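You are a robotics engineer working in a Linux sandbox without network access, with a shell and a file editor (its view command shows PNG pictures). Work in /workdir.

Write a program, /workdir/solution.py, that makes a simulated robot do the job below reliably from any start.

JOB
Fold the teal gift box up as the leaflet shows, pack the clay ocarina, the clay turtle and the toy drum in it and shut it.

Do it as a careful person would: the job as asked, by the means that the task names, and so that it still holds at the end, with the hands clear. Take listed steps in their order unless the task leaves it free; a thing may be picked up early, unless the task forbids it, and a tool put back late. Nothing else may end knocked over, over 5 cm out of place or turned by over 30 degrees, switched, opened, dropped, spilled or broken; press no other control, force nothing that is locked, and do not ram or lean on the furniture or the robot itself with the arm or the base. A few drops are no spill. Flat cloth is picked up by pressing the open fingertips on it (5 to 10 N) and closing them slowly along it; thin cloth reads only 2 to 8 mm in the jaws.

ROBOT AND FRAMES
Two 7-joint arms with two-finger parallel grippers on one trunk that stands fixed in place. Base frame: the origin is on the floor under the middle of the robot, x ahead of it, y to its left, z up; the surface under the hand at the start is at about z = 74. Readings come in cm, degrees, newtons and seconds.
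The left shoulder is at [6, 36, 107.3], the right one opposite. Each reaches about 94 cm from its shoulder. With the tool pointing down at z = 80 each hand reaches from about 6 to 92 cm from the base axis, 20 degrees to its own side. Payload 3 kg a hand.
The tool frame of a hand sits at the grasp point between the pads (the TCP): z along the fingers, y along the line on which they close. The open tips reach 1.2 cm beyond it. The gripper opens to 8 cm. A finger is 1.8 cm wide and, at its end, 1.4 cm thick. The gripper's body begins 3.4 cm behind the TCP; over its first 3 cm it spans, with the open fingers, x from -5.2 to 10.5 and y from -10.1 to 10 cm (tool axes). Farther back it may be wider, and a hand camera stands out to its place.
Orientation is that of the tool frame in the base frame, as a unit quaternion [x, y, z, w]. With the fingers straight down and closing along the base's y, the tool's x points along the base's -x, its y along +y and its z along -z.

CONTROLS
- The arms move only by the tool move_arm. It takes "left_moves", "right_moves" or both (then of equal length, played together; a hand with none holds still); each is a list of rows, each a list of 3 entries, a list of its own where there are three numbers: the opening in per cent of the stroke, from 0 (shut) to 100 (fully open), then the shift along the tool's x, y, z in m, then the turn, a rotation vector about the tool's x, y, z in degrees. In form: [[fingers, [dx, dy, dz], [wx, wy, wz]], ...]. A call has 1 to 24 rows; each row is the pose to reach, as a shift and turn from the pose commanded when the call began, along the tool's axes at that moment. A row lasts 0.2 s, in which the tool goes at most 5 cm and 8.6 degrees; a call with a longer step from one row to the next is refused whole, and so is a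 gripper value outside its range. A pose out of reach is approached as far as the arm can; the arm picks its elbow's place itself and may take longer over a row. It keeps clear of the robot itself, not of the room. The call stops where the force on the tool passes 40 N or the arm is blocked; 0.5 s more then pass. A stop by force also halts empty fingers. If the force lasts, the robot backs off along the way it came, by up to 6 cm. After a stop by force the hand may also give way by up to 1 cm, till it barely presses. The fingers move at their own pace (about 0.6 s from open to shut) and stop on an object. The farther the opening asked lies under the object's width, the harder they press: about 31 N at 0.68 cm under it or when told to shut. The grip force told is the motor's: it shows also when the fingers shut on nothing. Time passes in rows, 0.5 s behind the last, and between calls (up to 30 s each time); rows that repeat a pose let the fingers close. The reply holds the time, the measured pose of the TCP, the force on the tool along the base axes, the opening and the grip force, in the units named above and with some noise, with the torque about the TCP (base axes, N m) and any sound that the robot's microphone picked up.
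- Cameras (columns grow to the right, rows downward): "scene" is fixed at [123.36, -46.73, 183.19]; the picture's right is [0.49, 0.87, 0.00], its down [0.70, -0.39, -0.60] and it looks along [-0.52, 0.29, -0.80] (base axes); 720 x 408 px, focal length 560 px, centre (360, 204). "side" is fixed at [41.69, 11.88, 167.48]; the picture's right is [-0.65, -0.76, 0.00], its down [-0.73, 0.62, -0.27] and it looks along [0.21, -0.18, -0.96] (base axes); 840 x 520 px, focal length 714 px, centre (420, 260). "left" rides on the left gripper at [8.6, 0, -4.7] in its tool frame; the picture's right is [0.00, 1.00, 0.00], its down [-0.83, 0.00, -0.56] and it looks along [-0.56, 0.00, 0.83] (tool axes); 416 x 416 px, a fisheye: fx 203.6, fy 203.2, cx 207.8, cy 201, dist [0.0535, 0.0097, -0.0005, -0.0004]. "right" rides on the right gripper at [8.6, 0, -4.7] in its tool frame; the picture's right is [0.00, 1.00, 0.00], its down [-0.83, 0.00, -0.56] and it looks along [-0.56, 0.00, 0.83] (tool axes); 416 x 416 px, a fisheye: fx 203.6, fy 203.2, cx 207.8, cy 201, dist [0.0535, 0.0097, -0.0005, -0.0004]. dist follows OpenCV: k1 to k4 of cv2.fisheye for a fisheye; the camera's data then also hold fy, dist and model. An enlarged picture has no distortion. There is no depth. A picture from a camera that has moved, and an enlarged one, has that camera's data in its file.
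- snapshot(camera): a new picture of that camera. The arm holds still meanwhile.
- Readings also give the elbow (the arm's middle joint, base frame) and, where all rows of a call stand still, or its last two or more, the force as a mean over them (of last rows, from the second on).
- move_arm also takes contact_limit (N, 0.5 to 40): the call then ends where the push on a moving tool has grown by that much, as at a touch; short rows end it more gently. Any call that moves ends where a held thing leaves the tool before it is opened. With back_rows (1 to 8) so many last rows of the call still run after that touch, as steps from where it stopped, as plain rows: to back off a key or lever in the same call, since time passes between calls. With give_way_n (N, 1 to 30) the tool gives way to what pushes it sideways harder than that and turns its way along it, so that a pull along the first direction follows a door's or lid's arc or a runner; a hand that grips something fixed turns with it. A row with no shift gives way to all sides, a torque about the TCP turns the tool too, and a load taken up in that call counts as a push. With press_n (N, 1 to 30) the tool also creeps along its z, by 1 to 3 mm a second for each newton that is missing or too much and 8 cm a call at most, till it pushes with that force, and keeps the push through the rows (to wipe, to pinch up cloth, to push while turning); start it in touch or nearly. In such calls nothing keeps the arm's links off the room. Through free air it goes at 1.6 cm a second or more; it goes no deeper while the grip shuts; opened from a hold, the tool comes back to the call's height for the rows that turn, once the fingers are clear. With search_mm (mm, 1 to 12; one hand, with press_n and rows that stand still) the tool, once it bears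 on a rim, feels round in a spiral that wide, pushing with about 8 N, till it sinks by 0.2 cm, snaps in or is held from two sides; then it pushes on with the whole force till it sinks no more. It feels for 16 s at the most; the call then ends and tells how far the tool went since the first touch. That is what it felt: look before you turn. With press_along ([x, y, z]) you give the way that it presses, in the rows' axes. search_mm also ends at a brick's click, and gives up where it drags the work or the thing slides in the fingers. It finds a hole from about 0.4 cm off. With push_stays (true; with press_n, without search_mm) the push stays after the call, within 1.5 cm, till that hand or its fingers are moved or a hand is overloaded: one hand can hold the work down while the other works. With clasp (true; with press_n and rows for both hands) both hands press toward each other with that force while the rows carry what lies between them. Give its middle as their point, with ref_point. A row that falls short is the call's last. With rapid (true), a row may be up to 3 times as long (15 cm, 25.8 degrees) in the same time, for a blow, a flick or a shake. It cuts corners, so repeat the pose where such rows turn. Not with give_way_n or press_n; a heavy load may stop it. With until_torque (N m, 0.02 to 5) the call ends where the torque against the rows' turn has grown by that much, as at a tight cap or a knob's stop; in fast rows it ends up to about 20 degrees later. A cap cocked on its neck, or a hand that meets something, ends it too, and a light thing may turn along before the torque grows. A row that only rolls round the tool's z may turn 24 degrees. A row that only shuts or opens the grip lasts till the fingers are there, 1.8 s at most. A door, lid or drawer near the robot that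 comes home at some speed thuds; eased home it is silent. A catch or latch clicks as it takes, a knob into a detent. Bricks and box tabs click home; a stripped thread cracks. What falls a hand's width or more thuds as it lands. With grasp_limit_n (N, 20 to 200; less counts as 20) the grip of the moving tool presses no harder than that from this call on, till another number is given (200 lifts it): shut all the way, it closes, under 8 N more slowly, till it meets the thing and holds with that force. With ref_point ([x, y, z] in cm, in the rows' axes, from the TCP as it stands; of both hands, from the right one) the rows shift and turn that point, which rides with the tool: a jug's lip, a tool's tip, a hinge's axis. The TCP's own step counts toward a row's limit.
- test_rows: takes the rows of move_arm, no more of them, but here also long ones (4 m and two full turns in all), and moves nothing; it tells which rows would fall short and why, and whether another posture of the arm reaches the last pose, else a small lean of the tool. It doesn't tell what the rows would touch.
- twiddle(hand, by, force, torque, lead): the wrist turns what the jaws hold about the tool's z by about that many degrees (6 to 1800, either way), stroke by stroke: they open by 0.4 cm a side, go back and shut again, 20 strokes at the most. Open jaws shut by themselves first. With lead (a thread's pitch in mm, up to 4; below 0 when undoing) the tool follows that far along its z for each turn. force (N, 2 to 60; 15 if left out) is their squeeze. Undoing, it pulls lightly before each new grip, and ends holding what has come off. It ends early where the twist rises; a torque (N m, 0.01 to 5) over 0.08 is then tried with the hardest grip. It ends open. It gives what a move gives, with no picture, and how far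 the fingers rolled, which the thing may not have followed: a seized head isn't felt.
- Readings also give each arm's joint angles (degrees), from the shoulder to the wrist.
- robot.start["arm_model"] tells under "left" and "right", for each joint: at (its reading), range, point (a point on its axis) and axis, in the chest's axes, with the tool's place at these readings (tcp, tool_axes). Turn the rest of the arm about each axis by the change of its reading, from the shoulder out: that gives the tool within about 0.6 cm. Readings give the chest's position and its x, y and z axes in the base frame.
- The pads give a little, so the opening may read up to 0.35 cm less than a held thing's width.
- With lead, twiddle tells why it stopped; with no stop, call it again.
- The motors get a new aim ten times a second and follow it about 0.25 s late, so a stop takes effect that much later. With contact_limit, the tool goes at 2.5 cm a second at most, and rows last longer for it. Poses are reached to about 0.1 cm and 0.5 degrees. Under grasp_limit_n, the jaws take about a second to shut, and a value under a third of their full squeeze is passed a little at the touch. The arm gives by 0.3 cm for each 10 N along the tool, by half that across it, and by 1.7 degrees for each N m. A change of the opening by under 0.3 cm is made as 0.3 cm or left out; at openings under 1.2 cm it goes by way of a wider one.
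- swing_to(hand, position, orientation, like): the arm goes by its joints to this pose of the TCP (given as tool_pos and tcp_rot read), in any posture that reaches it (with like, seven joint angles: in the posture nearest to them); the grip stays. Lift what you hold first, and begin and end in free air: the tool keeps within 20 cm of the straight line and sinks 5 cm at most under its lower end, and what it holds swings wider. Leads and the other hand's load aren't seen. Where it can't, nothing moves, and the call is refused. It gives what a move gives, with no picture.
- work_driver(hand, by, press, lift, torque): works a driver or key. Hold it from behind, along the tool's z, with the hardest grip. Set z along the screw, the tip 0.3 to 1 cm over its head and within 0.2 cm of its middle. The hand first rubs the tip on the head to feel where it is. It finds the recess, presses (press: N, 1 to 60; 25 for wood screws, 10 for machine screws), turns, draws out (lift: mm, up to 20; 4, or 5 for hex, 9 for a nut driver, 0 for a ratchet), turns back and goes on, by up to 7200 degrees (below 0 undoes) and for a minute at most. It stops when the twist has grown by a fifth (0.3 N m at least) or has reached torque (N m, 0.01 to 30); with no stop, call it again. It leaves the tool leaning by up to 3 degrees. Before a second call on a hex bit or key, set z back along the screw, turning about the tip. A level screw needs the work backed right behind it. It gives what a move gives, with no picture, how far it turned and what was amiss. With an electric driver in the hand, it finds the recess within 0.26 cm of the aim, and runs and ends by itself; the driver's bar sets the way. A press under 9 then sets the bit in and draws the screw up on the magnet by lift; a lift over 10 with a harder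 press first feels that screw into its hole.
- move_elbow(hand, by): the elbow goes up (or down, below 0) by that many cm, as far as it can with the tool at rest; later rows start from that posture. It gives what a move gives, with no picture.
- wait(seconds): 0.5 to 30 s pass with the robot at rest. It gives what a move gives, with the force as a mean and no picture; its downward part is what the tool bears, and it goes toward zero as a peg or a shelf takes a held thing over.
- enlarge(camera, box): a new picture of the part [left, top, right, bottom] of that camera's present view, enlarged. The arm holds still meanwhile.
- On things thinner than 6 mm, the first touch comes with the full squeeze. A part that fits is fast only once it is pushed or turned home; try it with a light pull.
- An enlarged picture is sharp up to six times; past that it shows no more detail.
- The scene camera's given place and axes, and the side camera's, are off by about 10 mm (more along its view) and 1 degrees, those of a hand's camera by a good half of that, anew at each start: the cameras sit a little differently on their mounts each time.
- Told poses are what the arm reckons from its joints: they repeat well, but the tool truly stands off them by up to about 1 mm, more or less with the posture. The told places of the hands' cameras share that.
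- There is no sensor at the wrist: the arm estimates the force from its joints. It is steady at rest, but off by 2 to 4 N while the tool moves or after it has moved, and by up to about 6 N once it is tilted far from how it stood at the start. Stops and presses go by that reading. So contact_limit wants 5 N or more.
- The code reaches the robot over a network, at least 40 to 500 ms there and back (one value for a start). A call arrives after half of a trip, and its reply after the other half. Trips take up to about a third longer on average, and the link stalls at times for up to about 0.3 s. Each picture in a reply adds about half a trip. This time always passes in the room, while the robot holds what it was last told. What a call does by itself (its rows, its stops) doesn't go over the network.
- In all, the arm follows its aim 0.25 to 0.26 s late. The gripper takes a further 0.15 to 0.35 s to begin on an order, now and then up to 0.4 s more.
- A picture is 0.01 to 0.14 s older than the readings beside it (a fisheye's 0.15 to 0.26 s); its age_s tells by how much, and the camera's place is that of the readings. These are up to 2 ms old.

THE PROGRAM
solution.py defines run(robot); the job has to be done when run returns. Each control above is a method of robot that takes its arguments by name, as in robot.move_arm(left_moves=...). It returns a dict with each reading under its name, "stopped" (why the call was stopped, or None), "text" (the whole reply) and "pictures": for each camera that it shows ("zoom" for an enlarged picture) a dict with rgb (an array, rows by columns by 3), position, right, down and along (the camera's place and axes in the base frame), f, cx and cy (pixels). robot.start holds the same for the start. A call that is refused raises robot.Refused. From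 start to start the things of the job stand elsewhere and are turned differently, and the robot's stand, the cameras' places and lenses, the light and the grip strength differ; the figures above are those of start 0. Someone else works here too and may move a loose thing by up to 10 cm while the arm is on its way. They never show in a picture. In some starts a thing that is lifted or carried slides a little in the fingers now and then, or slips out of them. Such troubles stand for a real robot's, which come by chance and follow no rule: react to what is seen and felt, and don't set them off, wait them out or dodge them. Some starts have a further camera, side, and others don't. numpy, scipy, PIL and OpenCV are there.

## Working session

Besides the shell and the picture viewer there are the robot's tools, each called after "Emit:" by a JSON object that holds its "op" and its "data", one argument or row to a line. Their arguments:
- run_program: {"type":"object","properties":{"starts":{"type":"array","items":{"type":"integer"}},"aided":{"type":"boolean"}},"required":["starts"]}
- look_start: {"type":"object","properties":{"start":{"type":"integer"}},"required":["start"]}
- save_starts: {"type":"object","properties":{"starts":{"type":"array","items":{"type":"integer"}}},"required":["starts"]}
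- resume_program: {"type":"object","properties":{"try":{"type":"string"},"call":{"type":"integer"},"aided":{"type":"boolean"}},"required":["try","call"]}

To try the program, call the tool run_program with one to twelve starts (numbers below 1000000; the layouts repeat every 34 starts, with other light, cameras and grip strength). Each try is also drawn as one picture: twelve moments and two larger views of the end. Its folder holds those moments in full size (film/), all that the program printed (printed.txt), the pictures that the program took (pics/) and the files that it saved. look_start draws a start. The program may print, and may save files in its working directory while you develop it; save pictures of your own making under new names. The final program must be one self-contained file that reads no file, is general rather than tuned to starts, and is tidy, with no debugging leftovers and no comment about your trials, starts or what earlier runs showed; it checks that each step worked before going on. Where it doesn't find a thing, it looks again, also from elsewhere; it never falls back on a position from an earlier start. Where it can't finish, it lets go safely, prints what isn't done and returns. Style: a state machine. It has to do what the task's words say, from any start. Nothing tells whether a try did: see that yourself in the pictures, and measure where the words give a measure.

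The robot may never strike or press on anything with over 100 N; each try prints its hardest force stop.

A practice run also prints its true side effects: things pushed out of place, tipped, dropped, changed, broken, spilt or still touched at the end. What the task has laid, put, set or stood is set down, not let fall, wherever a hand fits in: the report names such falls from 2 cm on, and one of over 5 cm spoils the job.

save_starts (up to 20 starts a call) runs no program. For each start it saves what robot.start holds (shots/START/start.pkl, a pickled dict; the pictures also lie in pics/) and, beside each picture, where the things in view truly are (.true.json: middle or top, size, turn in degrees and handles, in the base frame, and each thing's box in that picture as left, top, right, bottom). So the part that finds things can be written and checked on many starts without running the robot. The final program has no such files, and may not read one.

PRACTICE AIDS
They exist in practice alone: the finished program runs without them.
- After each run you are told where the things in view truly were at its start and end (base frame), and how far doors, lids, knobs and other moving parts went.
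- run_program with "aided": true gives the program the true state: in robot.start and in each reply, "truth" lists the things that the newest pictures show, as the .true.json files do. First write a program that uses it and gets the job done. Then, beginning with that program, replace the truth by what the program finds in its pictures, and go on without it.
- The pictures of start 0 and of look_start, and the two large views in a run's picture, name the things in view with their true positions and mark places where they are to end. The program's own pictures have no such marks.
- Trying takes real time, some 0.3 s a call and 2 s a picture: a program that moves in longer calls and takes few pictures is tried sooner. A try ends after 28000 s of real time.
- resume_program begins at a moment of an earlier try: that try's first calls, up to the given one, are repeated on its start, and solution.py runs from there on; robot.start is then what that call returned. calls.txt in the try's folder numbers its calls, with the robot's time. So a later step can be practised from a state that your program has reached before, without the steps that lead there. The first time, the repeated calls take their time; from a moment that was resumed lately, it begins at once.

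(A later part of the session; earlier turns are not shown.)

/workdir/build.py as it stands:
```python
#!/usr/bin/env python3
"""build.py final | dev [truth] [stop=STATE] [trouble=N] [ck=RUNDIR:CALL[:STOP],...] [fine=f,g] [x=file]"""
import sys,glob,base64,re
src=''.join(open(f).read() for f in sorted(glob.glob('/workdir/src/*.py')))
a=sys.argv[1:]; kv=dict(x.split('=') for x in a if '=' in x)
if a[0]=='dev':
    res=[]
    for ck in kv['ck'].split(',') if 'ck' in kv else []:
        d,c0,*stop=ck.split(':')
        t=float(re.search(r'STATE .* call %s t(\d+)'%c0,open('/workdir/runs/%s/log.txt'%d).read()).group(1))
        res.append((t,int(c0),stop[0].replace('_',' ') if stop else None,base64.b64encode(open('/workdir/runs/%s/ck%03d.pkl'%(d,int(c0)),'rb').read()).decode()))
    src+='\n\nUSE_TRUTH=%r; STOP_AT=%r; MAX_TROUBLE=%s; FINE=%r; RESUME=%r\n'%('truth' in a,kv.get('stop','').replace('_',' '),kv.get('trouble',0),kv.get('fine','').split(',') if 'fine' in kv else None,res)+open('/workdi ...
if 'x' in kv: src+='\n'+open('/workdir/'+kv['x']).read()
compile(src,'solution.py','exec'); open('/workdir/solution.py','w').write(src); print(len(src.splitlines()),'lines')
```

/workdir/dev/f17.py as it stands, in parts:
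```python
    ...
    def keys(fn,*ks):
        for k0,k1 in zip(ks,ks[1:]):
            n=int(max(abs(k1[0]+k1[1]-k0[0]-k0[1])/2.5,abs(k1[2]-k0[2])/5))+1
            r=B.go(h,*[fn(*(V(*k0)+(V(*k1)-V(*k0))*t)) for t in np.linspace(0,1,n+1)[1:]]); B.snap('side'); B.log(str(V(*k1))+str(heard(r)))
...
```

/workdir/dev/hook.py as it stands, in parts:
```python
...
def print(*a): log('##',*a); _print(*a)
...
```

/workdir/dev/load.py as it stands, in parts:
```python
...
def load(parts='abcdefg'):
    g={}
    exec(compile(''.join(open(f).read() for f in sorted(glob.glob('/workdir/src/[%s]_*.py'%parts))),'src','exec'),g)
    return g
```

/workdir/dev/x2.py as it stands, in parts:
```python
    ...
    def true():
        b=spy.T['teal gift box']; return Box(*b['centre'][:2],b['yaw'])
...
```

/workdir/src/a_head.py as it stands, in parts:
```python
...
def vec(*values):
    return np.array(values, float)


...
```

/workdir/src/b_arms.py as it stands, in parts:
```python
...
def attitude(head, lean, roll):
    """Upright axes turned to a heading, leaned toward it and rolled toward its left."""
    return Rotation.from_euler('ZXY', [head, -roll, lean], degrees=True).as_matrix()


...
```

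Emit:
{"op": "resume_program", "data": {
  "try": "085_start122",
  "call": 309,
  "aided": true
}}

```text
start 122: the program ran to its end; ended at 718 s after 0 calls; force stops 2, the hardest at 40 N; side effects: gift box lid is still touched; gift box left dust is still touched; picture: runs/090_start122/film.png
truly, at the start (base frame, cm): teal gift box middle [67.9, -8.4, 74.1], turned 81.0 degrees; clay ocarina middle [89.1, 12.5, 75.1], turned 118.0 degrees; teal gift box inside top [67.7, -8.4, 74.3], turned 81.0 degrees; clay turtle middle [66.8, 12.0, 75.1], turned -58.0 degrees; toy drum middle [51.6, 13.0, 75.1], turned 153.0 degrees; leaflet middle [62.4, 29.2, 87.3], turned -4.0 degrees; teal gift box left lid wing middle [47.5, -14.5, 74.1], turned to 0.0 degrees (shut 90.0, open 0.0); teal gift box left back ear middle [56.8, -17.1, 74.1], turned to 0.0 degrees (shut 90.0, open 0.0); teal gift box lid middle [49.2, -5.6, 74.1], turned to 0.0 degrees (shut 90.0, open 0.0); teal gift box back wall middle [58.3, -7.0, 74.1], turned to -0.0 degrees (shut 90.0, open 0.0); teal gift box lid flap middle [40.5, -4.2, 74.1], turned to 0.0 degrees (shut 90.0, open 0.0); teal gift box right lid wing middle [50.2, 3.5, 74.1], turned to 0.0 degrees (shut 90.0, open 0.0); teal gift box right back ear middle [59.9, 3.1, 74.1], turned to 0.0 degrees (shut 90.0, open 0.0); teal gift box left side middle [66.3, -18.5, 74.1], turned to -0.0 degrees (shut 90.0, open 0.0); teal gift box right side middle [69.4, 1.7, 74.1], turned to -0.0 degrees (shut 90.0, open 0.0); teal gift box left front ear middle [76.0, -20.0, 74.1], turned to -0.0 degrees (shut 90.0, open 0.0)
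truly, at the end (base frame, cm): teal gift box middle [60.5, -1.8, 77.4], turned 89.0 degrees; clay ocarina middle [89.1, 12.5, 75.1], turned 118.0 degrees; teal gift box inside top [60.2, -1.8, 77.5], turned 89.0 degrees; clay turtle middle [66.8, 12.0, 75.1], turned -58.0 degrees; toy drum middle [51.6, 13.0, 75.1], turned 153.0 degrees; teal gift box left lid wing middle [41.9, -6.8, 74.4], turned to 171.1 degrees (shut 90.0, open 0.0); teal gift box right lid wing middle [42.2, 5.6, 76.1], turned to 94.1 degrees (shut 90.0, open 0.0); teal gift box lid middle [42.3, -1.5, 74.1], turned to -0.0 degrees (shut 90.0, open 0.0); teal gift box lid flap middle [34.3, -1.4, 75.7], turned to 46.8 degrees (shut 90.0, open 0.0); teal gift box back wall middle [51.5, -1.7, 74.1], turned to 27.2 degrees (shut 90.0, open 0.0); teal gift box right back ear middle [53.2, 3.0, 76.4], turned to 86.9 degrees (shut 90.0, open 0.0); teal gift box left back ear middle [53.1, -6.5, 76.6], turned to 89.0 degrees (shut 90.0, open 0.0); teal gift box right side middle [59.4, 5.8, 79.7], turned to 91.2 degrees (shut 90.0, open 0.0); teal gift box left side middle [59.2, -9.5, 79.7], turned to 89.0 degrees (shut 90.0, open 0.0); teal gift box right front ear middle [65.5, 2.7, 82.8], turned to 89.6 degrees (shut 90.0, open 0.0); teal gift box inner wall middle [65.0, -1.9, 82.8], turned to 96.4 degrees (shut 90.0, open 0.0)
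truly, parts that move: teal gift box left lid wing turns from 90 (shut) to 0 (open) degrees: 0 at the start, 0 to 171.1 on the way, 171.1 at the end; teal gift box left back ear turns from 90 (shut) to 0 (open) degrees: 0 at the start, -50.6 to 166.5 on the way, 89 at the end; teal gift box lid turns from 90 (shut) to 0 (open) degrees: 0 at the start, -0.6 to 11.1 on the way, -0 at the end; teal gift box back wall turns from 90 (shut) to 0 (open) degrees: -0 at the start, -1 to 87.7 on the way, 27.2 at the end; teal gift box lid flap turns from 90 (shut) to 0 (open) degrees: 0 at the start, -0.1 to 95.8 on the way, 46.8 at the end; teal gift box right lid wing turns from 90 (shut) to 0 (open) degrees: 0 at the start, 0 to 171.3 on the way, 94.1 at the end; teal gift box right back ear turns from 90 (shut) to 0 (open) degrees: 0 at the start, -49.9 to 165 on the way, 86.9 at the end; teal gift box left side turns from 90 (shut) to 0 (open) degrees: -0 at the start, -0 to 153.4 on the way, 89 at the end
```

```bash
cd /workdir; ./build.py final; for r in runs/089_* runs/090_*; do cat $r/start.txt | tr '\n' '|' | cut -c1-1500; echo; done
```

```text
1666 lines
time_s: 601.6|left_tool_pos: [41.9, -4.59, 75.62]|left_tcp_rot: [0.713, 0.698, -0.044, 0.043]|left_contact_force: [-0.5, -1.6, 2.6]|left_torque: [0.19, -0.05, -0.02]|left_opening: 4.03|left_grasp_force: 0.0|left_joint angles: [9.7, 40.0, 31.9, 126.3, -45.7, 19.8, -13.2]|left_elbow: [30.6, 27.31, 127.01]|right_tool_pos: [41.07, -14.54, 75.92]|right_tcp_rot: [-0.698, 0.712, 0.054, 0.055]|right_contact_force: [0.2, -2.3, 2.7]|right_torque: [0.08, -0.18, 0.02]|right_opening: 0.0|right_grasp_force: 0.0|right_joint angles: [-20.7, 31.8, 35.2, 147.1, -65.0, 9.9, -14.3]|right_elbow: [28.61, -39.5, 130.58]|right joints allow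 a turn about the tool's z of: [210.0, -200.0]|chest position: [-0.01, 0.01, 107.3]|chest axes: [[1.0, 0.0, 0.0], [0.0, 1.0, 0.0], [0.0, 0.0, 1.0]]|stops so far: 1, the hardest at 40 N|stopped in row 7 (right hand): the force on the tool passed its limit at 40 N (the readings are from after the stop); the commanded pose is now the measured one|[('teal gift box', [60.6, -9.8, 77.3], 26, None), ('teal gift box left lid wing', [42.0, -14.7, 74.5], None, 170.5), ('teal gift box right lid wing', [42.2, -2.3, 76.1], None, 93.8)]

time_s: 717.5|left_tool_pos: [41.95, 3.28, 75.62]|left_tcp_rot: [0.711, 0.7, -0.042, 0.041]|left_contact_force: [-0.3, 1.6, 0.3]|left_mean force: [-5.25, 5.66, 22.83]|left_torque: [-0.02, 0.15, -0.01]|left_opening: 3.98|left_grasp_force: 0.1|left_joint angles: [1.0, 35.0, 31.4, 136.1, -49.4, 15.0, -15.7]|left_elbow: [29.79, 31.29, 129.1]|right_tool_pos: [41.31, -6.61, 75.91]|right_tcp_rot: [-0.698, 0.712, 0.053, 0.055]|right_contact_force: [0.3, 1.3, 2.5]|right_mean force: [-7.91, -11.51, 30.84]|right_torque: [-0.04, -0.27, 0.19]|right_opening: 0.97|right_grasp_force: 0.1|right_joint angles: [-9.3, 35.1, 35.7, 140.1, -60.2, 13.3, -9.1]|right_elbow: [30.12, -35.09, 129.3]|right joints allow a turn about the tool's z of: [210.0, -210.0]|chest position: [0.0, 0.0, 107.29]|chest axes: [[1.0, 0.0, 0.0], [0.0, 1.0, 0.0], [0.0, 0.0, 1.0]]|stops so far: 2, the hardest at 40 N|stopped in row 8 (right hand): the force on the tool passed its limit at 40 N (the readings are from after the stop); the commanded pose is now the measured one|[('teal gift box', [60.5, -1.8, 77.4], 27, None), ('teal gift box left lid wing', [41.9, -6.8, 74.5], None, 170.2), ('teal gift box right lid wing', [42.1, 5.6, 76.1], None, 94.1)]
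```

```bash
cd /workdir; python3 - <<'E'
import glob,re
for r in sorted(glob.glob('runs/07[59]_*')+glob.glob('runs/068_*')):
    L=open(r+'/log.txt').read().split('\n'); o=[]
    for i,l in enumerate(L):
        m=re.search(r'push_over/send\*? +([LR])\(\S+ \S+ (\S+)\|(\S+) (\S+) (\S+)\|.* [lr]w=(1[67]\d)',l)
        if m:
            rs=[x.split()[2]+'/'+x.split()[3] for x in L[max(0,i-4):i] if 'resync' in x]
            o.append('%s z%s F%s,%s,%s %s %s'%(m.group(1),m.group(2),m.group(3),m.group(4),m.group(5),m.group(6),rs or ''))
    print(r[5:],' | '.join(o))
E
grep -h resync runs/07[59]_*/log.txt | wc -l; for r in runs/079_*; do grep -B1 resync $r/log.txt | grep -v "^--" | awk '/resync/{print p, $2,$3,$4} {p=$3}'; done | sort | awk '{k=$1; n[k]++; if($3>m[k])m[k]=$3; if($4>t[k])t[k]=$4} END{for(k in n)print k,n[k],m[k],t[k]}'
```

```text
068_start69 L z0.66 F-1,-2,4 171  | R z0.64 F-2,2,5 171 
068_start71 L z0.64 F1,-1,6 171  | R z0.64 F-2,-1,4 171 
068_start73 L z0.61 F1,0,7 171  | R z0.61 F-0,-0,6 171 
068_start75 L z0.62 F-1,1,6 172  | R z0.63 F-0,1,7 171 
068_start77 L z0.62 F2,-1,6 172  | R z0.65 F-1,-1,5 171 
068_start79 L z0.64 F0,1,5 171  | R z0.61 F-1,-1,4 172 
068_start81 L z0.63 F1,-3,6 171  | R z0.63 F0,1,5 172 
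068_start83 L z0.71 F0,-3,3 169  | R z0.63 F-5,-1,7 172 
075_start42 L z0.66 F1,-1,4 171  | R z0.62 F-3,-0,7 172 
075_start44 L z0.63 F6,0,7 172  | R z0.61 F-1,0,7 172 
075_start46 L z0.66 F-2,0,5 171  | R z0.61 F-1,-0,8 172 
075_start48 L z0.63 F1,-2,6 171  | R z0.59 F-4,0,7 172 
075_start51 L z0.67 F0,0,5 171  | R z0.61 F-1,0,7 171 
075_start52 L z0.60 F3,1,8 172  | R z0.61 F-1,-2,4 171 
075_start59 L z0.64 F1,2,5 171  | R z0.62 F-2,-2,6 171 
075_start64 L z0.60 F0,1,4 170  | R z0.59 F-2,-2,4 172 
079_start101 L z0.61 F1,0,4 171  | R z0.58 F-1,1,7 171 
079_start53 
079_start54 L z0.63 F3,-1,4 171  | R z0.64 F1,-2,4 171 
079_start55 L z0.59 F1,-0,7 172  | R z0.63 F1,0,6 171 
079_start56 L z0.62 F2,-0,4 171  | R z0.61 F-2,0,5 172 
079_start62 L z0.61 F1,-1,6 171  | R z0.62 F-2,-1,5 171 
079_start65 
079_start66 L z0.61 F-0,2,7 172  | R z0.63 F0,-0,6 171 
079_start70 L z0.65 F-3,2,5 171  | R z0.57 F0,0,7 172 
079_start72 L z0.63 F-0,-3,5 171  | R z0.62 F-0,0,7 172 
079_start92 L z0.69 F1,0,3 171  | R z0.64 F-1,1,4 171 
079_start94 L z0.64 F-1,-2,5 171  | R z0.59 F-2,1,7 171 
369
rise/send 58 1.35 
0.86 1 0.49 
tuck_flap/send 2 0.27 
reseat_tabs/send 7 0.88 
free/send 8 0.82 
0.78 1 0.60 
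swing_lid/send 13 0.85 1.2
hold/send 1 0.26 
fold_side/send 1 0.25 
tuck_front/send 23 1.33 
0.50 2 0.53 
0.41 1 0.70 
push_over/send 2 0.28 
pick_up/send 1 0.27 
lift_edge/send 1 0.26 
0.33 1 0.68 
slide/send 3 0.37 
hold_ears/send 1 0.28 
0.71 1 0.39 
raise_front/send 1 0.25 
drag/send 13 0.86 
curl_front/send 9 0.42 
0.45 1 0.57 
0.27 1 0.60 
release_lid/send 30 1.40 
raise_back/send 1 0.25 
1.08 1 0.27 
0.74 1 0.46 
views_from/send 16 0.32 1.0
stand_aside/send 3 0.33 
1.28 1 0.26 
0.84 1 0.47 
0.49 2 0.63 
```

```bash
cd /workdir/dev; for s in 135 128 124 134; do grep enlarge ../runs/085_start$s/calls.txt | awk '{print $1}' | python3 -c "
import sys
e=[int(x) for x in sys.stdin]; s=[n for n in e if n-1 not in e and n+1 not in e]; print($s,'singles',s,'pack at',max(n for n in e if n<s[0]))"; done
```

```text
135 singles [317, 336, 349, 365, 384, 417] pack at 312
128 singles [313, 332, 350, 387] pack at 308
124 singles [292, 310, 327, 360, 425, 442, 468] pack at 287
134 singles [313, 331, 349, 383] pack at 308
```

```bash
cd /workdir/dev; (python3 adopt.py 085_start135 312 pack; python3 adopt.py 085_start124 287 pack; python3 adopt.py 085_start134 308 pack;  python3 adopt.py 085_start128 308 pack) 2>&1 | cut -c1-250; cd ..; tail -qn1 runs/085_start{135,124,134,128}/log.txt; ./build.py dev stop=shut ck=085_start135:312,085_start124:287,085_start134:308
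```

```text
[61.46 -5.09 89.07] 0.038 {'back wall': 26, 'lid': 0, 'flap': 48, 'left wing': 98, 'right wing': 95} {'clay ocarina': array([ 14.4 , -22.67]), 'clay turtle': array([13.55, -7.94]), 'toy drum': array([11.54, -0.11])}
[ 61.53 -16.86  88.65] 0.041 {'back wall': 25, 'lid': 2, 'flap': 48, 'left wing': 97, 'right wing': 96} {'clay ocarina': array([ 22.44, -21.58]), 'clay turtle': array([21.55,  0.95]), 'toy drum': array([18.  , 17.66])}
[62.79 -1.73 88.65] 0.053 {'back wall': 27, 'lid': 0, 'flap': 48, 'left wing': 102, 'right wing': 95} {'clay ocarina': array([14.45,  9.49]), 'clay turtle': array([  7.6 , -10.85]), 'toy drum': array([14.97,  2.32])}
[62.8  -1.08 88.85] 0.039 {'back wall': 26, 'lid': 0, 'flap': 49, 'left wing': 99, 'right wing': 94} {'clay ocarina': array([ 14.38, -26.15]), 'clay turtle': array([17.25, -1.58]), 'toy drum': array([18.26,  7.26])}
STATE pack call 312 t662
STATE pack call 287 t621
STATE pack call 308 t772
STATE pack call 308 t706
1797 lines
```

Emit:
{"op": "resume_program", "data": {
  "try": "085_start135",
  "call": 312,
  "aided": true
}}

```text
start 135: the program ran to its end; ended at 788 s after 71 calls; force stops 0; side effects: none; picture: runs/091_start135/film.png
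truly, at the start (base frame, cm): teal gift box middle [61.6, -11.3, 74.1], turned 101.0 degrees; clay ocarina middle [84.2, 8.9, 75.1], turned -1.0 degrees; teal gift box inside top [61.5, -11.4, 74.3], turned 101.0 degrees; clay turtle middle [69.8, 7.9, 75.1], turned -84.0 degrees; toy drum middle [61.7, 6.6, 75.1], turned -178.0 degrees; leaflet middle [68.6, 23.1, 87.3], turned 2.0 degrees; teal gift box left side middle [63.6, -21.4, 74.1], turned to -0.0 degrees (shut 90.0, open 0.0); teal gift box left front ear middle [73.1, -19.5, 74.1], turned to -0.0 degrees (shut 90.0, open 0.0); teal gift box left back ear middle [54.1, -23.2, 74.1], turned to 0.0 degrees (shut 90.0, open 0.0); teal gift box front wall middle [71.2, -9.5, 74.1], turned to -0.0 degrees (shut 90.0, open 0.0); teal gift box back wall middle [52.1, -13.2, 74.1], turned to -0.0 degrees (shut 90.0, open 0.0); teal gift box wall top middle [74.0, -8.9, 74.1], turned to -0.0 degrees (shut 90.0, open 0.0); teal gift box inner wall middle [76.8, -8.4, 74.1], turned to 0.0 degrees (shut 90.0, open 0.0); teal gift box left lid wing middle [44.5, -24.0, 74.1], turned to 0.0 degrees (shut 90.0, open 0.0); teal gift box right side middle [59.7, -1.3, 74.1], turned to -0.0 degrees (shut 90.0, open 0.0); teal gift box right front ear middle [69.3, 0.5, 74.1], turned to -0.0 degrees (shut 90.0, open 0.0)
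truly, at the end (base frame, cm): teal gift box middle [61.5, -5.1, 74.1], turned 89.0 degrees; clay ocarina middle [59.8, -8.5, 75.4], turned 83.0 degrees; teal gift box inside top [61.3, -5.1, 74.3], turned 89.0 degrees; clay turtle middle [59.9, -1.6, 75.4], turned 90.0 degrees; toy drum middle [64.1, -5.6, 75.4], turned 106.0 degrees; teal gift box left lid wing middle [44.2, -12.0, 81.1], turned to 93.5 degrees (shut 90.0, open 0.0); teal gift box right lid wing middle [44.4, 2.2, 81.1], turned to 93.0 degrees (shut 90.0, open 0.0); teal gift box left back ear middle [54.3, -9.8, 76.7], turned to 84.2 degrees (shut 90.0, open 0.0); teal gift box right back ear middle [54.4, -0.2, 76.7], turned to 83.1 degrees (shut 90.0, open 0.0); teal gift box lid flap middle [37.1, -4.8, 84.1], turned to 48.0 degrees (shut 90.0, open 0.0); teal gift box left side middle [61.4, -12.8, 76.7], turned to 90.0 degrees (shut 90.0, open 0.0); teal gift box right side middle [61.6, 2.6, 76.7], turned to 89.4 degrees (shut 90.0, open 0.0); teal gift box lid middle [43.7, -4.9, 79.2], turned to -0.3 degrees (shut 90.0, open 0.0); leaflet middle [69.8, 23.2, 87.3], turned 3.0 degrees; teal gift box back wall middle [52.0, -5.0, 75.3], turned to 25.7 degrees (shut 90.0, open 0.0); teal gift box wall top middle [68.4, -5.2, 79.3], turned to 84.7 degrees (shut 90.0, open 0.0)
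truly, parts that move: teal gift box left side turns from 90 (shut) to 0 (open) degrees: -0 at the start, -0 to 152.5 on the way, 90 at the end; teal gift box left front ear turns from 90 (shut) to 0 (open) degrees: -0 at the start, -47.5 to 159.8 on the way, 89.6 at the end; teal gift box left back ear turns from 90 (shut) to 0 (open) degrees: 0 at the start, -47.4 to 161 on the way, 84.2 at the end; teal gift box front wall turns from 90 (shut) to 0 (open) degrees: -0 at the start, -0.9 to 90.3 on the way, 89.5 at the end; teal gift box back wall turns from 90 (shut) to 0 (open) degrees: -0 at the start, -0.9 to 89.3 on the way, 25.7 at the end; teal gift box wall top turns from 90 (shut) to 0 (open) degrees: -0 at the start, -0 to 97.9 on the way, 84.7 at the end; teal gift box inner wall turns from 90 (shut) to 0 (open) degrees: 0 at the start, -2.4 to 109.9 on the way, 94.4 at the end; teal gift box left lid wing turns from 90 (shut) to 0 (open) degrees: 0 at the start, 0 to 171.3 on the way, 93.5 at the end
The box is folded, packed and shut.
```

Emit:
{"op": "resume_program", "data": {
  "try": "085_start124",
  "call": 287,
  "aided": true
}}

```text
start 124: the program ran to its end; ended at 708 s after 53 calls; force stops 0; side effects: none; picture: runs/092_start124/film.png
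truly, at the start (base frame, cm): teal gift box middle [69.8, -14.3, 74.1], turned 92.0 degrees; clay ocarina middle [83.7, 5.3, 75.1], turned 147.0 degrees; teal gift box inside top [69.7, -14.3, 74.3], turned 92.0 degrees; clay turtle middle [61.6, 4.7, 75.1], turned 1.0 degrees; toy drum middle [44.4, 2.0, 75.1], turned 168.0 degrees; leaflet middle [55.9, 23.6, 87.3], turned -2.0 degrees; teal gift box left lid wing middle [50.8, -24.0, 74.1], turned to 0.0 degrees (shut 90.0, open 0.0); teal gift box left back ear middle [60.4, -24.8, 74.1], turned to 0.0 degrees (shut 90.0, open 0.0); teal gift box lid middle [50.9, -14.8, 74.1], turned to 0.0 degrees (shut 90.0, open 0.0); teal gift box back wall middle [60.1, -14.6, 74.1], turned to -0.0 degrees (shut 90.0, open 0.0); teal gift box left side middle [70.1, -24.5, 74.1], turned to -0.0 degrees (shut 90.0, open 0.0); teal gift box lid flap middle [42.2, -15.1, 74.1], turned to 0.0 degrees (shut 90.0, open 0.0); teal gift box right lid wing middle [50.4, -5.7, 74.1], turned to 0.0 degrees (shut 90.0, open 0.0); teal gift box right back ear middle [59.9, -4.4, 74.1], turned to 0.0 degrees (shut 90.0, open 0.0); teal gift box left front ear middle [79.8, -24.3, 74.1], turned to -0.0 degrees (shut 90.0, open 0.0); teal gift box right side middle [69.6, -4.1, 74.1], turned to -0.0 degrees (shut 90.0, open 0.0)
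truly, at the end (base frame, cm): teal gift box middle [61.2, -16.7, 74.1], turned 89.0 degrees; clay ocarina middle [59.9, -18.7, 75.4], turned -102.0 degrees; teal gift box inside top [61.0, -16.7, 74.3], turned 89.0 degrees; clay turtle middle [63.6, -14.7, 75.4], turned -90.0 degrees; toy drum middle [58.8, -12.8, 75.4], turned 156.0 degrees; teal gift box left lid wing middle [43.9, -23.6, 81.2], turned to 93.9 degrees (shut 90.0, open 0.0); teal gift box right lid wing middle [44.1, -9.4, 81.2], turned to 93.0 degrees (shut 90.0, open 0.0); teal gift box left back ear middle [54.1, -21.4, 76.7], turned to 86.0 degrees (shut 90.0, open 0.0); teal gift box right back ear middle [54.2, -11.8, 76.7], turned to 85.1 degrees (shut 90.0, open 0.0); teal gift box right side middle [61.3, -9.1, 76.7], turned to 90.3 degrees (shut 90.0, open 0.0); teal gift box left side middle [61.1, -24.3, 76.7], turned to 90.8 degrees (shut 90.0, open 0.0); teal gift box lid flap middle [36.9, -16.4, 84.2], turned to 48.2 degrees (shut 90.0, open 0.0); teal gift box lid middle [43.5, -16.5, 79.3], turned to -0.5 degrees (shut 90.0, open 0.0); teal gift box back wall middle [51.8, -16.6, 75.3], turned to 26.2 degrees (shut 90.0, open 0.0); teal gift box wall top middle [68.1, -16.8, 79.3], turned to 82.5 degrees (shut 90.0, open 0.0); teal gift box right front ear middle [68.1, -12.1, 76.7], turned to 89.6 degrees (shut 90.0, open 0.0)
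truly, parts that move: teal gift box left lid wing turns from 90 (shut) to 0 (open) degrees: 0 at the start, 0 to 171.9 on the way, 93.9 at the end; teal gift box left back ear turns from 90 (shut) to 0 (open) degrees: 0 at the start, -47 to 164.7 on the way, 86 at the end; teal gift box lid turns from 90 (shut) to 0 (open) degrees: 0 at the start, -0.8 to 11.8 on the way, -0.5 at the end; teal gift box back wall turns from 90 (shut) to 0 (open) degrees: -0 at the start, -0.3 to 89.7 on the way, 26.2 at the end; teal gift box left side turns from 90 (shut) to 0 (open) degrees: -0 at the start, -0 to 152.5 on the way, 90.8 at the end; teal gift box lid flap turns from 90 (shut) to 0 (open) degrees: 0 at the start, 0 to 98.6 on the way, 48.2 at the end; teal gift box right lid wing turns from 90 (shut) to 0 (open) degrees: 0 at the start, 0 to 170.7 on the way, 93 at the end; teal gift box right back ear turns from 90 (shut) to 0 (open) degrees: 0 at the start, -39.6 to 162.6 on the way, 85.1 at the end
The box is folded, packed and shut.
```

Emit:
{"op": "resume_program", "data": {
  "try": "085_start134",
  "call": 308,
  "aided": true
}}

```text
start 134: the program ran to its end; ended at 888 s after 54 calls; force stops 1, the hardest at 40 N; side effects: none; picture: runs/093_start134/film.png
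truly, at the start (base frame, cm): teal gift box middle [62.4, -11.9, 74.1], turned 68.0 degrees; clay ocarina middle [53.5, 12.7, 75.1], turned -72.0 degrees; teal gift box inside top [62.2, -11.8, 74.3], turned 68.0 degrees; clay turtle middle [72.9, 5.3, 75.1], turned -174.0 degrees; toy drum middle [60.9, 13.1, 75.1], turned -83.0 degrees; leaflet middle [60.5, 28.2, 87.3], turned 2.0 degrees; teal gift box left side middle [58.5, -21.3, 74.1], turned to -0.0 degrees (shut 90.0, open 0.0); teal gift box left back ear middle [49.6, -17.7, 74.1], turned to 0.0 degrees (shut 90.0, open 0.0); teal gift box left front ear middle [67.5, -25.0, 74.1], turned to -0.0 degrees (shut 90.0, open 0.0); teal gift box left lid wing middle [41.1, -13.1, 74.1], turned to 0.0 degrees (shut 90.0, open 0.0); teal gift box back wall middle [53.4, -8.2, 74.1], turned to -0.0 degrees (shut 90.0, open 0.0); teal gift box front wall middle [71.4, -15.6, 74.1], turned to -0.0 degrees (shut 90.0, open 0.0); teal gift box wall top middle [74.1, -16.7, 74.1], turned to -0.0 degrees (shut 90.0, open 0.0); teal gift box lid middle [44.9, -4.7, 74.1], turned to 0.0 degrees (shut 90.0, open 0.0); teal gift box inner wall middle [76.7, -17.7, 74.1], turned to 0.0 degrees (shut 90.0, open 0.0); teal gift box right side middle [66.2, -2.4, 74.1], turned to -0.0 degrees (shut 90.0, open 0.0)
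truly, at the end (base frame, cm): teal gift box middle [62.6, -2.0, 74.1], turned 88.0 degrees; clay ocarina middle [60.9, -5.0, 75.4], turned -170.0 degrees; teal gift box inside top [62.4, -2.0, 74.3], turned 88.0 degrees; clay turtle middle [61.1, 1.6, 75.4], turned 94.0 degrees; toy drum middle [65.3, -2.0, 75.4], turned -134.0 degrees; teal gift box left lid wing middle [45.3, -8.5, 81.2], turned to 94.5 degrees (shut 90.0, open 0.0); teal gift box right lid wing middle [45.7, 5.6, 81.2], turned to 94.7 degrees (shut 90.0, open 0.0); leaflet middle [60.5, 29.4, 87.3], turned -1.0 degrees; teal gift box lid flap middle [38.4, -1.2, 84.3], turned to 48.2 degrees (shut 90.0, open 0.0); teal gift box left back ear middle [55.5, -6.5, 76.7], turned to 86.2 degrees (shut 90.0, open 0.0); teal gift box right back ear middle [55.8, 3.0, 76.6], turned to 87.2 degrees (shut 90.0, open 0.0); teal gift box left side middle [62.4, -9.6, 76.7], turned to 90.8 degrees (shut 90.0, open 0.0); teal gift box right side middle [62.9, 5.6, 76.7], turned to 91.2 degrees (shut 90.0, open 0.0); teal gift box lid middle [44.9, -1.4, 79.4], turned to -0.4 degrees (shut 90.0, open 0.0); teal gift box back wall middle [53.2, -1.7, 75.3], turned to 26.6 degrees (shut 90.0, open 0.0); teal gift box wall top middle [69.5, -2.2, 79.3], turned to 85.6 degrees (shut 90.0, open 0.0)
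truly, parts that move: teal gift box left side turns from 90 (shut) to 0 (open) degrees: -0 at the start, -0 to 151.2 on the way, 90.8 at the end; teal gift box left back ear turns from 90 (shut) to 0 (open) degrees: 0 at the start, -42.6 to 164.5 on the way, 86.2 at the end; teal gift box left front ear turns from 90 (shut) to 0 (open) degrees: -0 at the start, -42.7 to 163.8 on the way, 89.6 at the end; teal gift box left lid wing turns from 90 (shut) to 0 (open) degrees: 0 at the start, 0 to 171.3 on the way, 94.5 at the end; teal gift box back wall turns from 90 (shut) to 0 (open) degrees: -0 at the start, -0.8 to 89.3 on the way, 26.6 at the end; teal gift box front wall turns from 90 (shut) to 0 (open) degrees: -0 at the start, -0 to 90.5 on the way, 89.5 at the end; teal gift box wall top turns from 90 (shut) to 0 (open) degrees: -0 at the start, -0 to 98.4 on the way, 85.6 at the end; teal gift box lid turns from 90 (shut) to 0 (open) degrees: 0 at the start, -0.7 to 10.7 on the way, -0.4 at the end
The box is folded, packed and shut.
```

```bash
cd /workdir; for r in runs/09[123]_*; do echo == $r; sed 's/hardest press of base, trunk or arm so far/HP/' $r/log.txt | cut -c1-190 | grep -v -E "views_from|rise/|resync|^FULL|STATE|LOOK|swing (left|right) \[" | awk '/MOVED leaf|##|elbow|pick_up|grip|TOYS/ || (/HP/ && !s++)' | head -24; done
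```

```text
== runs/091_start135
  314 t667 pick_up/send  L(10.96 -18.49 10.91|-0 2 1|7.2) fw=90 iw=94 rfe=90
  315 t669 swing left elbow [8.7, 60.7, 32.7, 68.7, -79.0, 63.0, -74.5] [19.8, 56.2, 13.5, 69.8, -63.2, 54.5, -77.0]  SHORT
  316 t670 pick_up/send  L(11.04 -18.47 7.89|-1 2 0|7.2) 
  318 t672 pick_up/send  L(13.60 -21.25 3.22|0 2 -0|7.2) 
  320 t677 grip/send  L(14.73 -22.71 1.09|-0 1 0|4.2) 
TOYS tur(13.6 -7.9)e0.6 dru(11.5 -0.1)e0.1 oca(-4.7 0.8)e0.4
  333 t698 pick_up/send  L(-4.92 0.78 12.87|-1 1 -0|5.8) 
  334 t699 swing left elbow [15.0, 46.5, 32.3, 85.3, -27.4, 56.1, -46.4] [31.1, 41.7, 11.1, 86.4, -8.9, 52.6, -56.2]  SHORT
  335 t700 pick_up/send  L(-4.83 0.84 9.84|-1 1 2|5.8) 
  337 t703 pick_up/send  L(-4.39 0.79 3.54|-1 1 4|5.8) 
  339 t707 grip/send  L(-4.37 0.73 0.75|0 0 2|4.4) 
TOYS tur(13.5 -7.9)e0.5 dru(11.5 -0.1)e0.1 oca(-3.8 1.9)e0.4
  350 t725 pick_up/send  R(13.38 -8.06 12.43|-1 1 2|5.8) 
  351 t726 pick_up/send  R(13.41 -8.06 9.43|-0 1 3|5.8) 
  353 t729 pick_up/send  R(13.27 -8.13 3.28|-2 1 1|5.8) 
  355 t733 grip/send  R(13.44 -7.90 0.41|-0 1 2|3.9) 
TOYS dru(11.6 -0.1)e0.0 oca(-3.8 1.8)e0.4 tur(2.8 1.7)e0.6
  369 t763 pick_up/send  R(12.81 -0.58 12.67|-0 1 1|7.2) 
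  370 t765 pick_up/send  R(12.83 -0.54 9.58|1 1 1|7.2) 
  372 t767 pick_up/send  R(11.96 -0.14 3.49|1 1 4|7.2) 
  374 t771 grip/send  R(11.56 -0.06 0.66|0 2 5|4.1) 
TOYS oca(-3.8 1.9)e0.3 tur(2.8 1.6)e0.6 dru(-0.5 -2.4)e0.2
## The box is folded, packed and shut.
== runs/092_start124
  289 t627 pick_up/send  L(23.06 -19.42 12.57|-1 -0 1|7.1) fw=90 iw=97
  290 t628 swing left elbow [4.7, 56.7, 25.7, 69.2, -30.2, 43.8, -163.4] [10.5, 54.7, 16.7, 69.9, -20.0, 41.8, -167.9]  SHORT
  291 t629 pick_up/send  L(23.04 -19.45 9.58|-1 -1 1|7.1) 
  293 t632 pick_up/send  L(22.65 -20.99 3.44|-1 0 0|7.1) 
  295 t636 grip/send  L(22.49 -21.90 1.07|0 -1 -0|4.5)  q [14.0, 75.6, 15.2, 48.3, -21.0, 41.8, -169.7] [3.9, -23.8, -3.6, 138.6, -1.5, 65.1, -88.5] the left forearm leant on something, up t
TOYS tur(21.6 1.0)e0.5 dru(18.0 17.7)e0.1 oca(-2.1 1.1)e0.4
  308 t659 pick_up/send  L(21.59 0.98 12.44|-1 -1 0|7.3) 
  309 t660 swing left elbow [27.8, 28.9, 1.8, 108.4, -0.8, 42.8, 27.8] [27.8, 28.8, 1.8, 108.5, -0.9, 42.8, 27.8]  SHORT
  310 t661 pick_up/send  L(21.61 0.99 9.36|-1 -0 1|7.3) 
  312 t663 pick_up/send  L(21.47 1.20 3.24|-1 -1 1|7.3) 
  314 t668 grip/send  L(21.47 1.25 0.49|1 -1 1|3.9) 
TOYS dru(17.8 18.0)e0.1 oca(-2.0 1.0)e0.5 tur(2.8 -1.6)e0.6
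  325 t687 pick_up/send  L(17.77 18.04 12.52|0 -1 2|7.2) 
  326 t688 swing left elbow [18.0, 14.0, 23.4, 134.3, -10.2, 33.2, -26.9] [17.9, 14.0, 23.4, 134.3, -10.2, 33.2, -26.9]  SHORT
  327 t689 pick_up/send  L(17.80 18.01 9.52|-0 -1 1|7.2) 
  329 t691 pick_up/send  L(17.92 18.15 3.20|-1 -0 1|7.2) 
  331 t695 grip/send  L(17.89 18.16 0.48|0 -1 1|4.1) 
TOYS oca(-2.0 1.1)e0.4 tur(2.5 -2.2)e0.5 dru(3.6 2.5)e0.3
## The box is folded, packed and shut.
== runs/093_start134
  310 t780 pick_up/send  L(14.57 9.48 12.57|1 0 -0|7.3) 
  311 t781 swing left elbow [-23.1, 22.2, 47.9, 130.3, -27.3, 38.1, 51.1] [-14.6, 19.1, 39.5, 130.8, -20.8, 36.4, 46.6]  SHORT
  312 t783 pick_up/send  L(14.57 9.52 9.55|2 0 2|7.3) iw=94
  314 t786 pick_up/send  L(14.35 9.60 3.26|1 -1 1|7.3) 
  316 t790 grip/send  L(14.34 9.60 0.51|1 0 0|5.0) 
TOYS tur(7.8 -11.0)e0.6 dru(15.1 2.3)e0.2 oca(-3.5 1.6)e0.2
  328 t818 pick_up/send  L(7.76 -12.21 12.51|1 2 -1|7.3) 
  329 t820 swing left elbow [9.3, 60.4, 25.4, 55.6, -19.0, 75.3, 30.4] [13.3, 58.8, 17.6, 56.1, -12.0, 74.2, 27.8]  SHORT
  330 t822 pick_up/send  L(7.79 -12.23 9.45|0 1 1|7.3) 
  332 t824 pick_up/send  L(7.56 -11.25 3.36|-1 1 2|7.3) 
  334 t830 grip/send  L(7.53 -10.85 0.62|1 -1 1|3.9) 
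TOYS dru(15.0 2.3)e0.2 oca(-3.3 1.6)e0.1 tur(2.8 1.7)e0.5
  346 t857 pick_up/send  L(15.89 1.44 12.46|2 1 0|7.4) 
  347 t858 swing left elbow [-5.9, 27.8, 26.8, 114.3, -6.7, 43.7, 72.9] [7.8, 25.4, 12.5, 114.7, 3.2, 43.4, 66.2]  SHORT
  348 t860 pick_up/send  L(15.89 1.55 9.47|1 1 1|7.4) 
  350 t863 pick_up/send  L(15.10 2.02 3.34|1 -1 0|7.4) 
  352 t868 grip/send  L(14.80 2.29 0.58|1 1 2|4.1) 
TOYS oca(-3.2 1.4)e0.2 tur(2.9 1.6)e0.5 dru(-0.1 -2.6)e0.1
## The box is folded, packed and shut.
```

```bash
cd /workdir; grep -h "leant" runs/09[123]_*/log.txt | cut -c1-420; grep -c "hardest press" runs/09[123]_*/log.txt; grep -m1 "hardest press" runs/091_*/log.txt runs/093_*/log.txt | cut -c1-250; for r in runs/0{65,68,75,79}_*; do grep -h "MOVED leaf\|leant" $r/log.txt | sed 's/q \[.*\] \[.*\]//' | cut -c1-170 | sed "s|^|$(basename $r | cut -c1-3,10-) |" | head -3; done
```

```text
  294 t634 touch/send  L(22.53 -21.89 1.02|0 -1 1|7.1)  q [13.9, 75.6, 15.2, 48.3, -20.9, 41.7, -169.9] [3.9, -23.8, -3.6, 138.6, -1.5, 65.1, -88.5] the left forearm leant on something, up to 25 N
  295 t636 grip/send  L(22.49 -21.90 1.07|0 -1 -0|4.5)  q [14.0, 75.6, 15.2, 48.3, -21.0, 41.8, -169.7] [3.9, -23.8, -3.6, 138.6, -1.5, 65.1, -88.5] the left forearm leant on something, up to 26 N
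  296 t640 lay_in/send  L(-1.83 1.90 7.09|1 -1 0|4.5) MOVED ocarina -24.0 -24.3 rfe=90 q [45.5, 57.7, 0.3, 65.5, -0.7, 56.8, -46.0] [3.9, -23.8, -3.6, 138.6, -1.5, 65.1, -88.5] the left forearm leant on something, up to 24 N
runs/091_start135/log.txt:0
runs/092_start124/log.txt:0
runs/093_start134/log.txt:0
06568   387 t840 shut/send  L(0.03 10.01 4.16|-0 1 2|8.0) box -1.9 -3.5 t0 l=14 lw=85  the left forearm leant on something, up to 16 N
06568   388 t841 shut/send  L(0.05 8.07 4.05|-1 2 1|8.0) box -2.1 -5.3 t0   the left forearm leant on something, up to 13 N
07544 FULL "time_s: 650.9\nleft_tool_pos: [77.64, 4.85, 77.55]\nleft_tcp_rot: [0.838, -0.504, 0.18, 0.107]\nleft_contact_force: [0.0, 0.7, -0.4]\nleft_torque: [-0.12, 0.01, 0.1
07544   309 t651 touch/send*  L(14.49 -16.29 2.41|1 0 -0|7.1)   the left forearm leant on something, up to 17 N stopped in row 5 (left hand): the arm was blocked (forearm on so
07544 FULL "time_s: 674.0\nleft_tool_pos: [77.53, 4.77, 77.05]\nleft_tcp_rot: [0.844, -0.495, 0.178, 0.104]\nleft_contact_force: [0.3, 2.0, 0.0]\nleft_torque: [-0.21, 0.27, 0.0
079101   256 t580 views_from/send  L(14.97 8.85 28.02|1 0 -0|8.0) R(-14.92 8.86 27.95|1 3 -0|8.0) MOVED leaflet 0.5 -0.1 
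07953   5 t8 views_from/send  L(14.98 5.95 28.02|-2 0 1|8.0) R(-14.98 5.93 28.03|0 1 1|8.0) box -0.0 -0.4 t0 MOVED leaflet -1.7 -20.0 
07953   12 t20 drag/send*  L(13.82 0.85 18.76|-1 -0 1|7.6) R(-8.82 -2.37 16.59|-1 -1 -0|6.3) MOVED leaflet 1.1 -4.3  stopped in row 13 (left hand): the force on the tool passed
07953   13 t21 free/send  L(13.87 0.88 21.77|-1 1 0|6.0) MOVED leaflet 0.3 -0.4 MOVED drum 0.0 -0.6 
07954 FULL "time_s: 679.7\nleft_tool_pos: [88.39, 12.67, 78.87]\nleft_tcp_rot: [0.956, -0.199, 0.211, 0.039]\nleft_contact_force: [2.3, -0.1, 1.8]\nleft_torque: [0.16, 0.08, 0.
07954   300 t680 touch/send*  L(15.19 -27.13 3.74|-0 -2 2|7.4)   the left forearm leant on something, up to 43 N hardest press of base, trunk or arm so far: 41 N stopped in row
07954   303 t684 rise/send  L(17.56 -26.99 15.98|0 -0 2|7.4) R(-34.11 12.95 37.90|0 -2 1|8.0) MOVED leaflet 0.2 0.1  hardest press of base, trunk or arm so far: 41 N
07994 FULL "time_s: 661.3\nleft_tool_pos: [89.47, 13.44, 76.99]\nleft_tcp_rot: [0.934, -0.225, 0.27, 0.063]\nleft_contact_force: [1.8, -0.2, -0.5]\nleft_torque: [0.08, -0.13, -
07994   310 t661 touch/send*  L(13.98 -27.56 1.93|-0 -2 -0|7.3)   the left forearm leant on something, up to 39 N hardest press of base, trunk or arm so far: 38 N stopped in ro
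07994   311 t662 free/send  L(13.99 -27.50 4.76|-1 -2 -1|7.3)   the left forearm leant on something, up to 12 N hardest press of base, trunk or arm so far: 38 N
```

```bash
cd /workdir/dev; cat > fk.py <<'E'
from v1 import *
import glob,json,re
st=pickle.load(open(sorted(glob.glob('/workdir/shots/*/start.pkl'))[0],'rb')); M=st['arm_model']
def fk(hand,q):
    m=M[hand]; J=m['joints'] if 'joints' in m else m; R=np.eye(3); t=np.zeros(3); out=[]
    for j,a in zip(J,q):
        p,ax=R@vec(*j['point'])+t,R@vec(*j['axis']); out.append((p+(0,0,107.3),ax))
        r=Rotation.from_rotvec(ax*np.radians(a-j['at'])).as_matrix(); R=r@R; t=r@(t-p)+p
    return out,R@vec(*m['tcp'])+t+(0,0,107.3)
if __name__=='__main__':
    print(M['left'].keys() if hasattr(M['left'],'keys') else M['left'])
    print([(j['range']) for j in M['left']['joints']])
    for f in glob.glob('/workdir/shots/22/pics/*scene*.true.json')+glob.glob('/workdir/shots/22/*.true.json'):
        print([t for t in (json.load(open(f)) if isinstance(json.load(open(f)),list) else json.load(open(f)).get('things',[])) if t['name']=='leaflet']); break
    cases=[('124 lean',[14.0,75.6,15.2,48.3,-21.0,41.8,-169.7],(55.9,23.6,-2))]
    for r,l in (('079_start54',(62.4,29.2,-4)),('079_start94',(65,32.3,0)),('075_start44',(59.5,23.5,-2))):
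        s=[x for x in open('/workdir/runs/%s/log.txt'%r) if x.startswith('FULL')][0]
        cases.append((r,eval(re.search(r'left_joint angles: (\[.*?\])',s).group(1)),l))
    for n,q,(x,y,yaw) in cases:
        J,tcp=fk('left',q); c,ax=J[5]; N=attitude(yaw,0,0)@vec(0,-0.88,0.47)
        print(n,q,'tcp',tcp,'elbow',J[3][0],'J6',c,ax,'dist %.1f'%((c-(x,y,87.3))@N),'ax.n %.2f'%(ax@N),'along %.1f'%(c[0]-x))
E
python3 fk.py
```

```text
dict_keys(['at', 'range', 'point', 'axis', 'slides', 'tcp', 'tool_axes'])Traceback (most recent call last):
  File "/workdir/dev/fk.py", line 12, in <module>
    print([(j['range']) for j in M['left']['joints']])
                                 ~~~~~~~~~^^^^^^^^^^
KeyError: 'joints'
```

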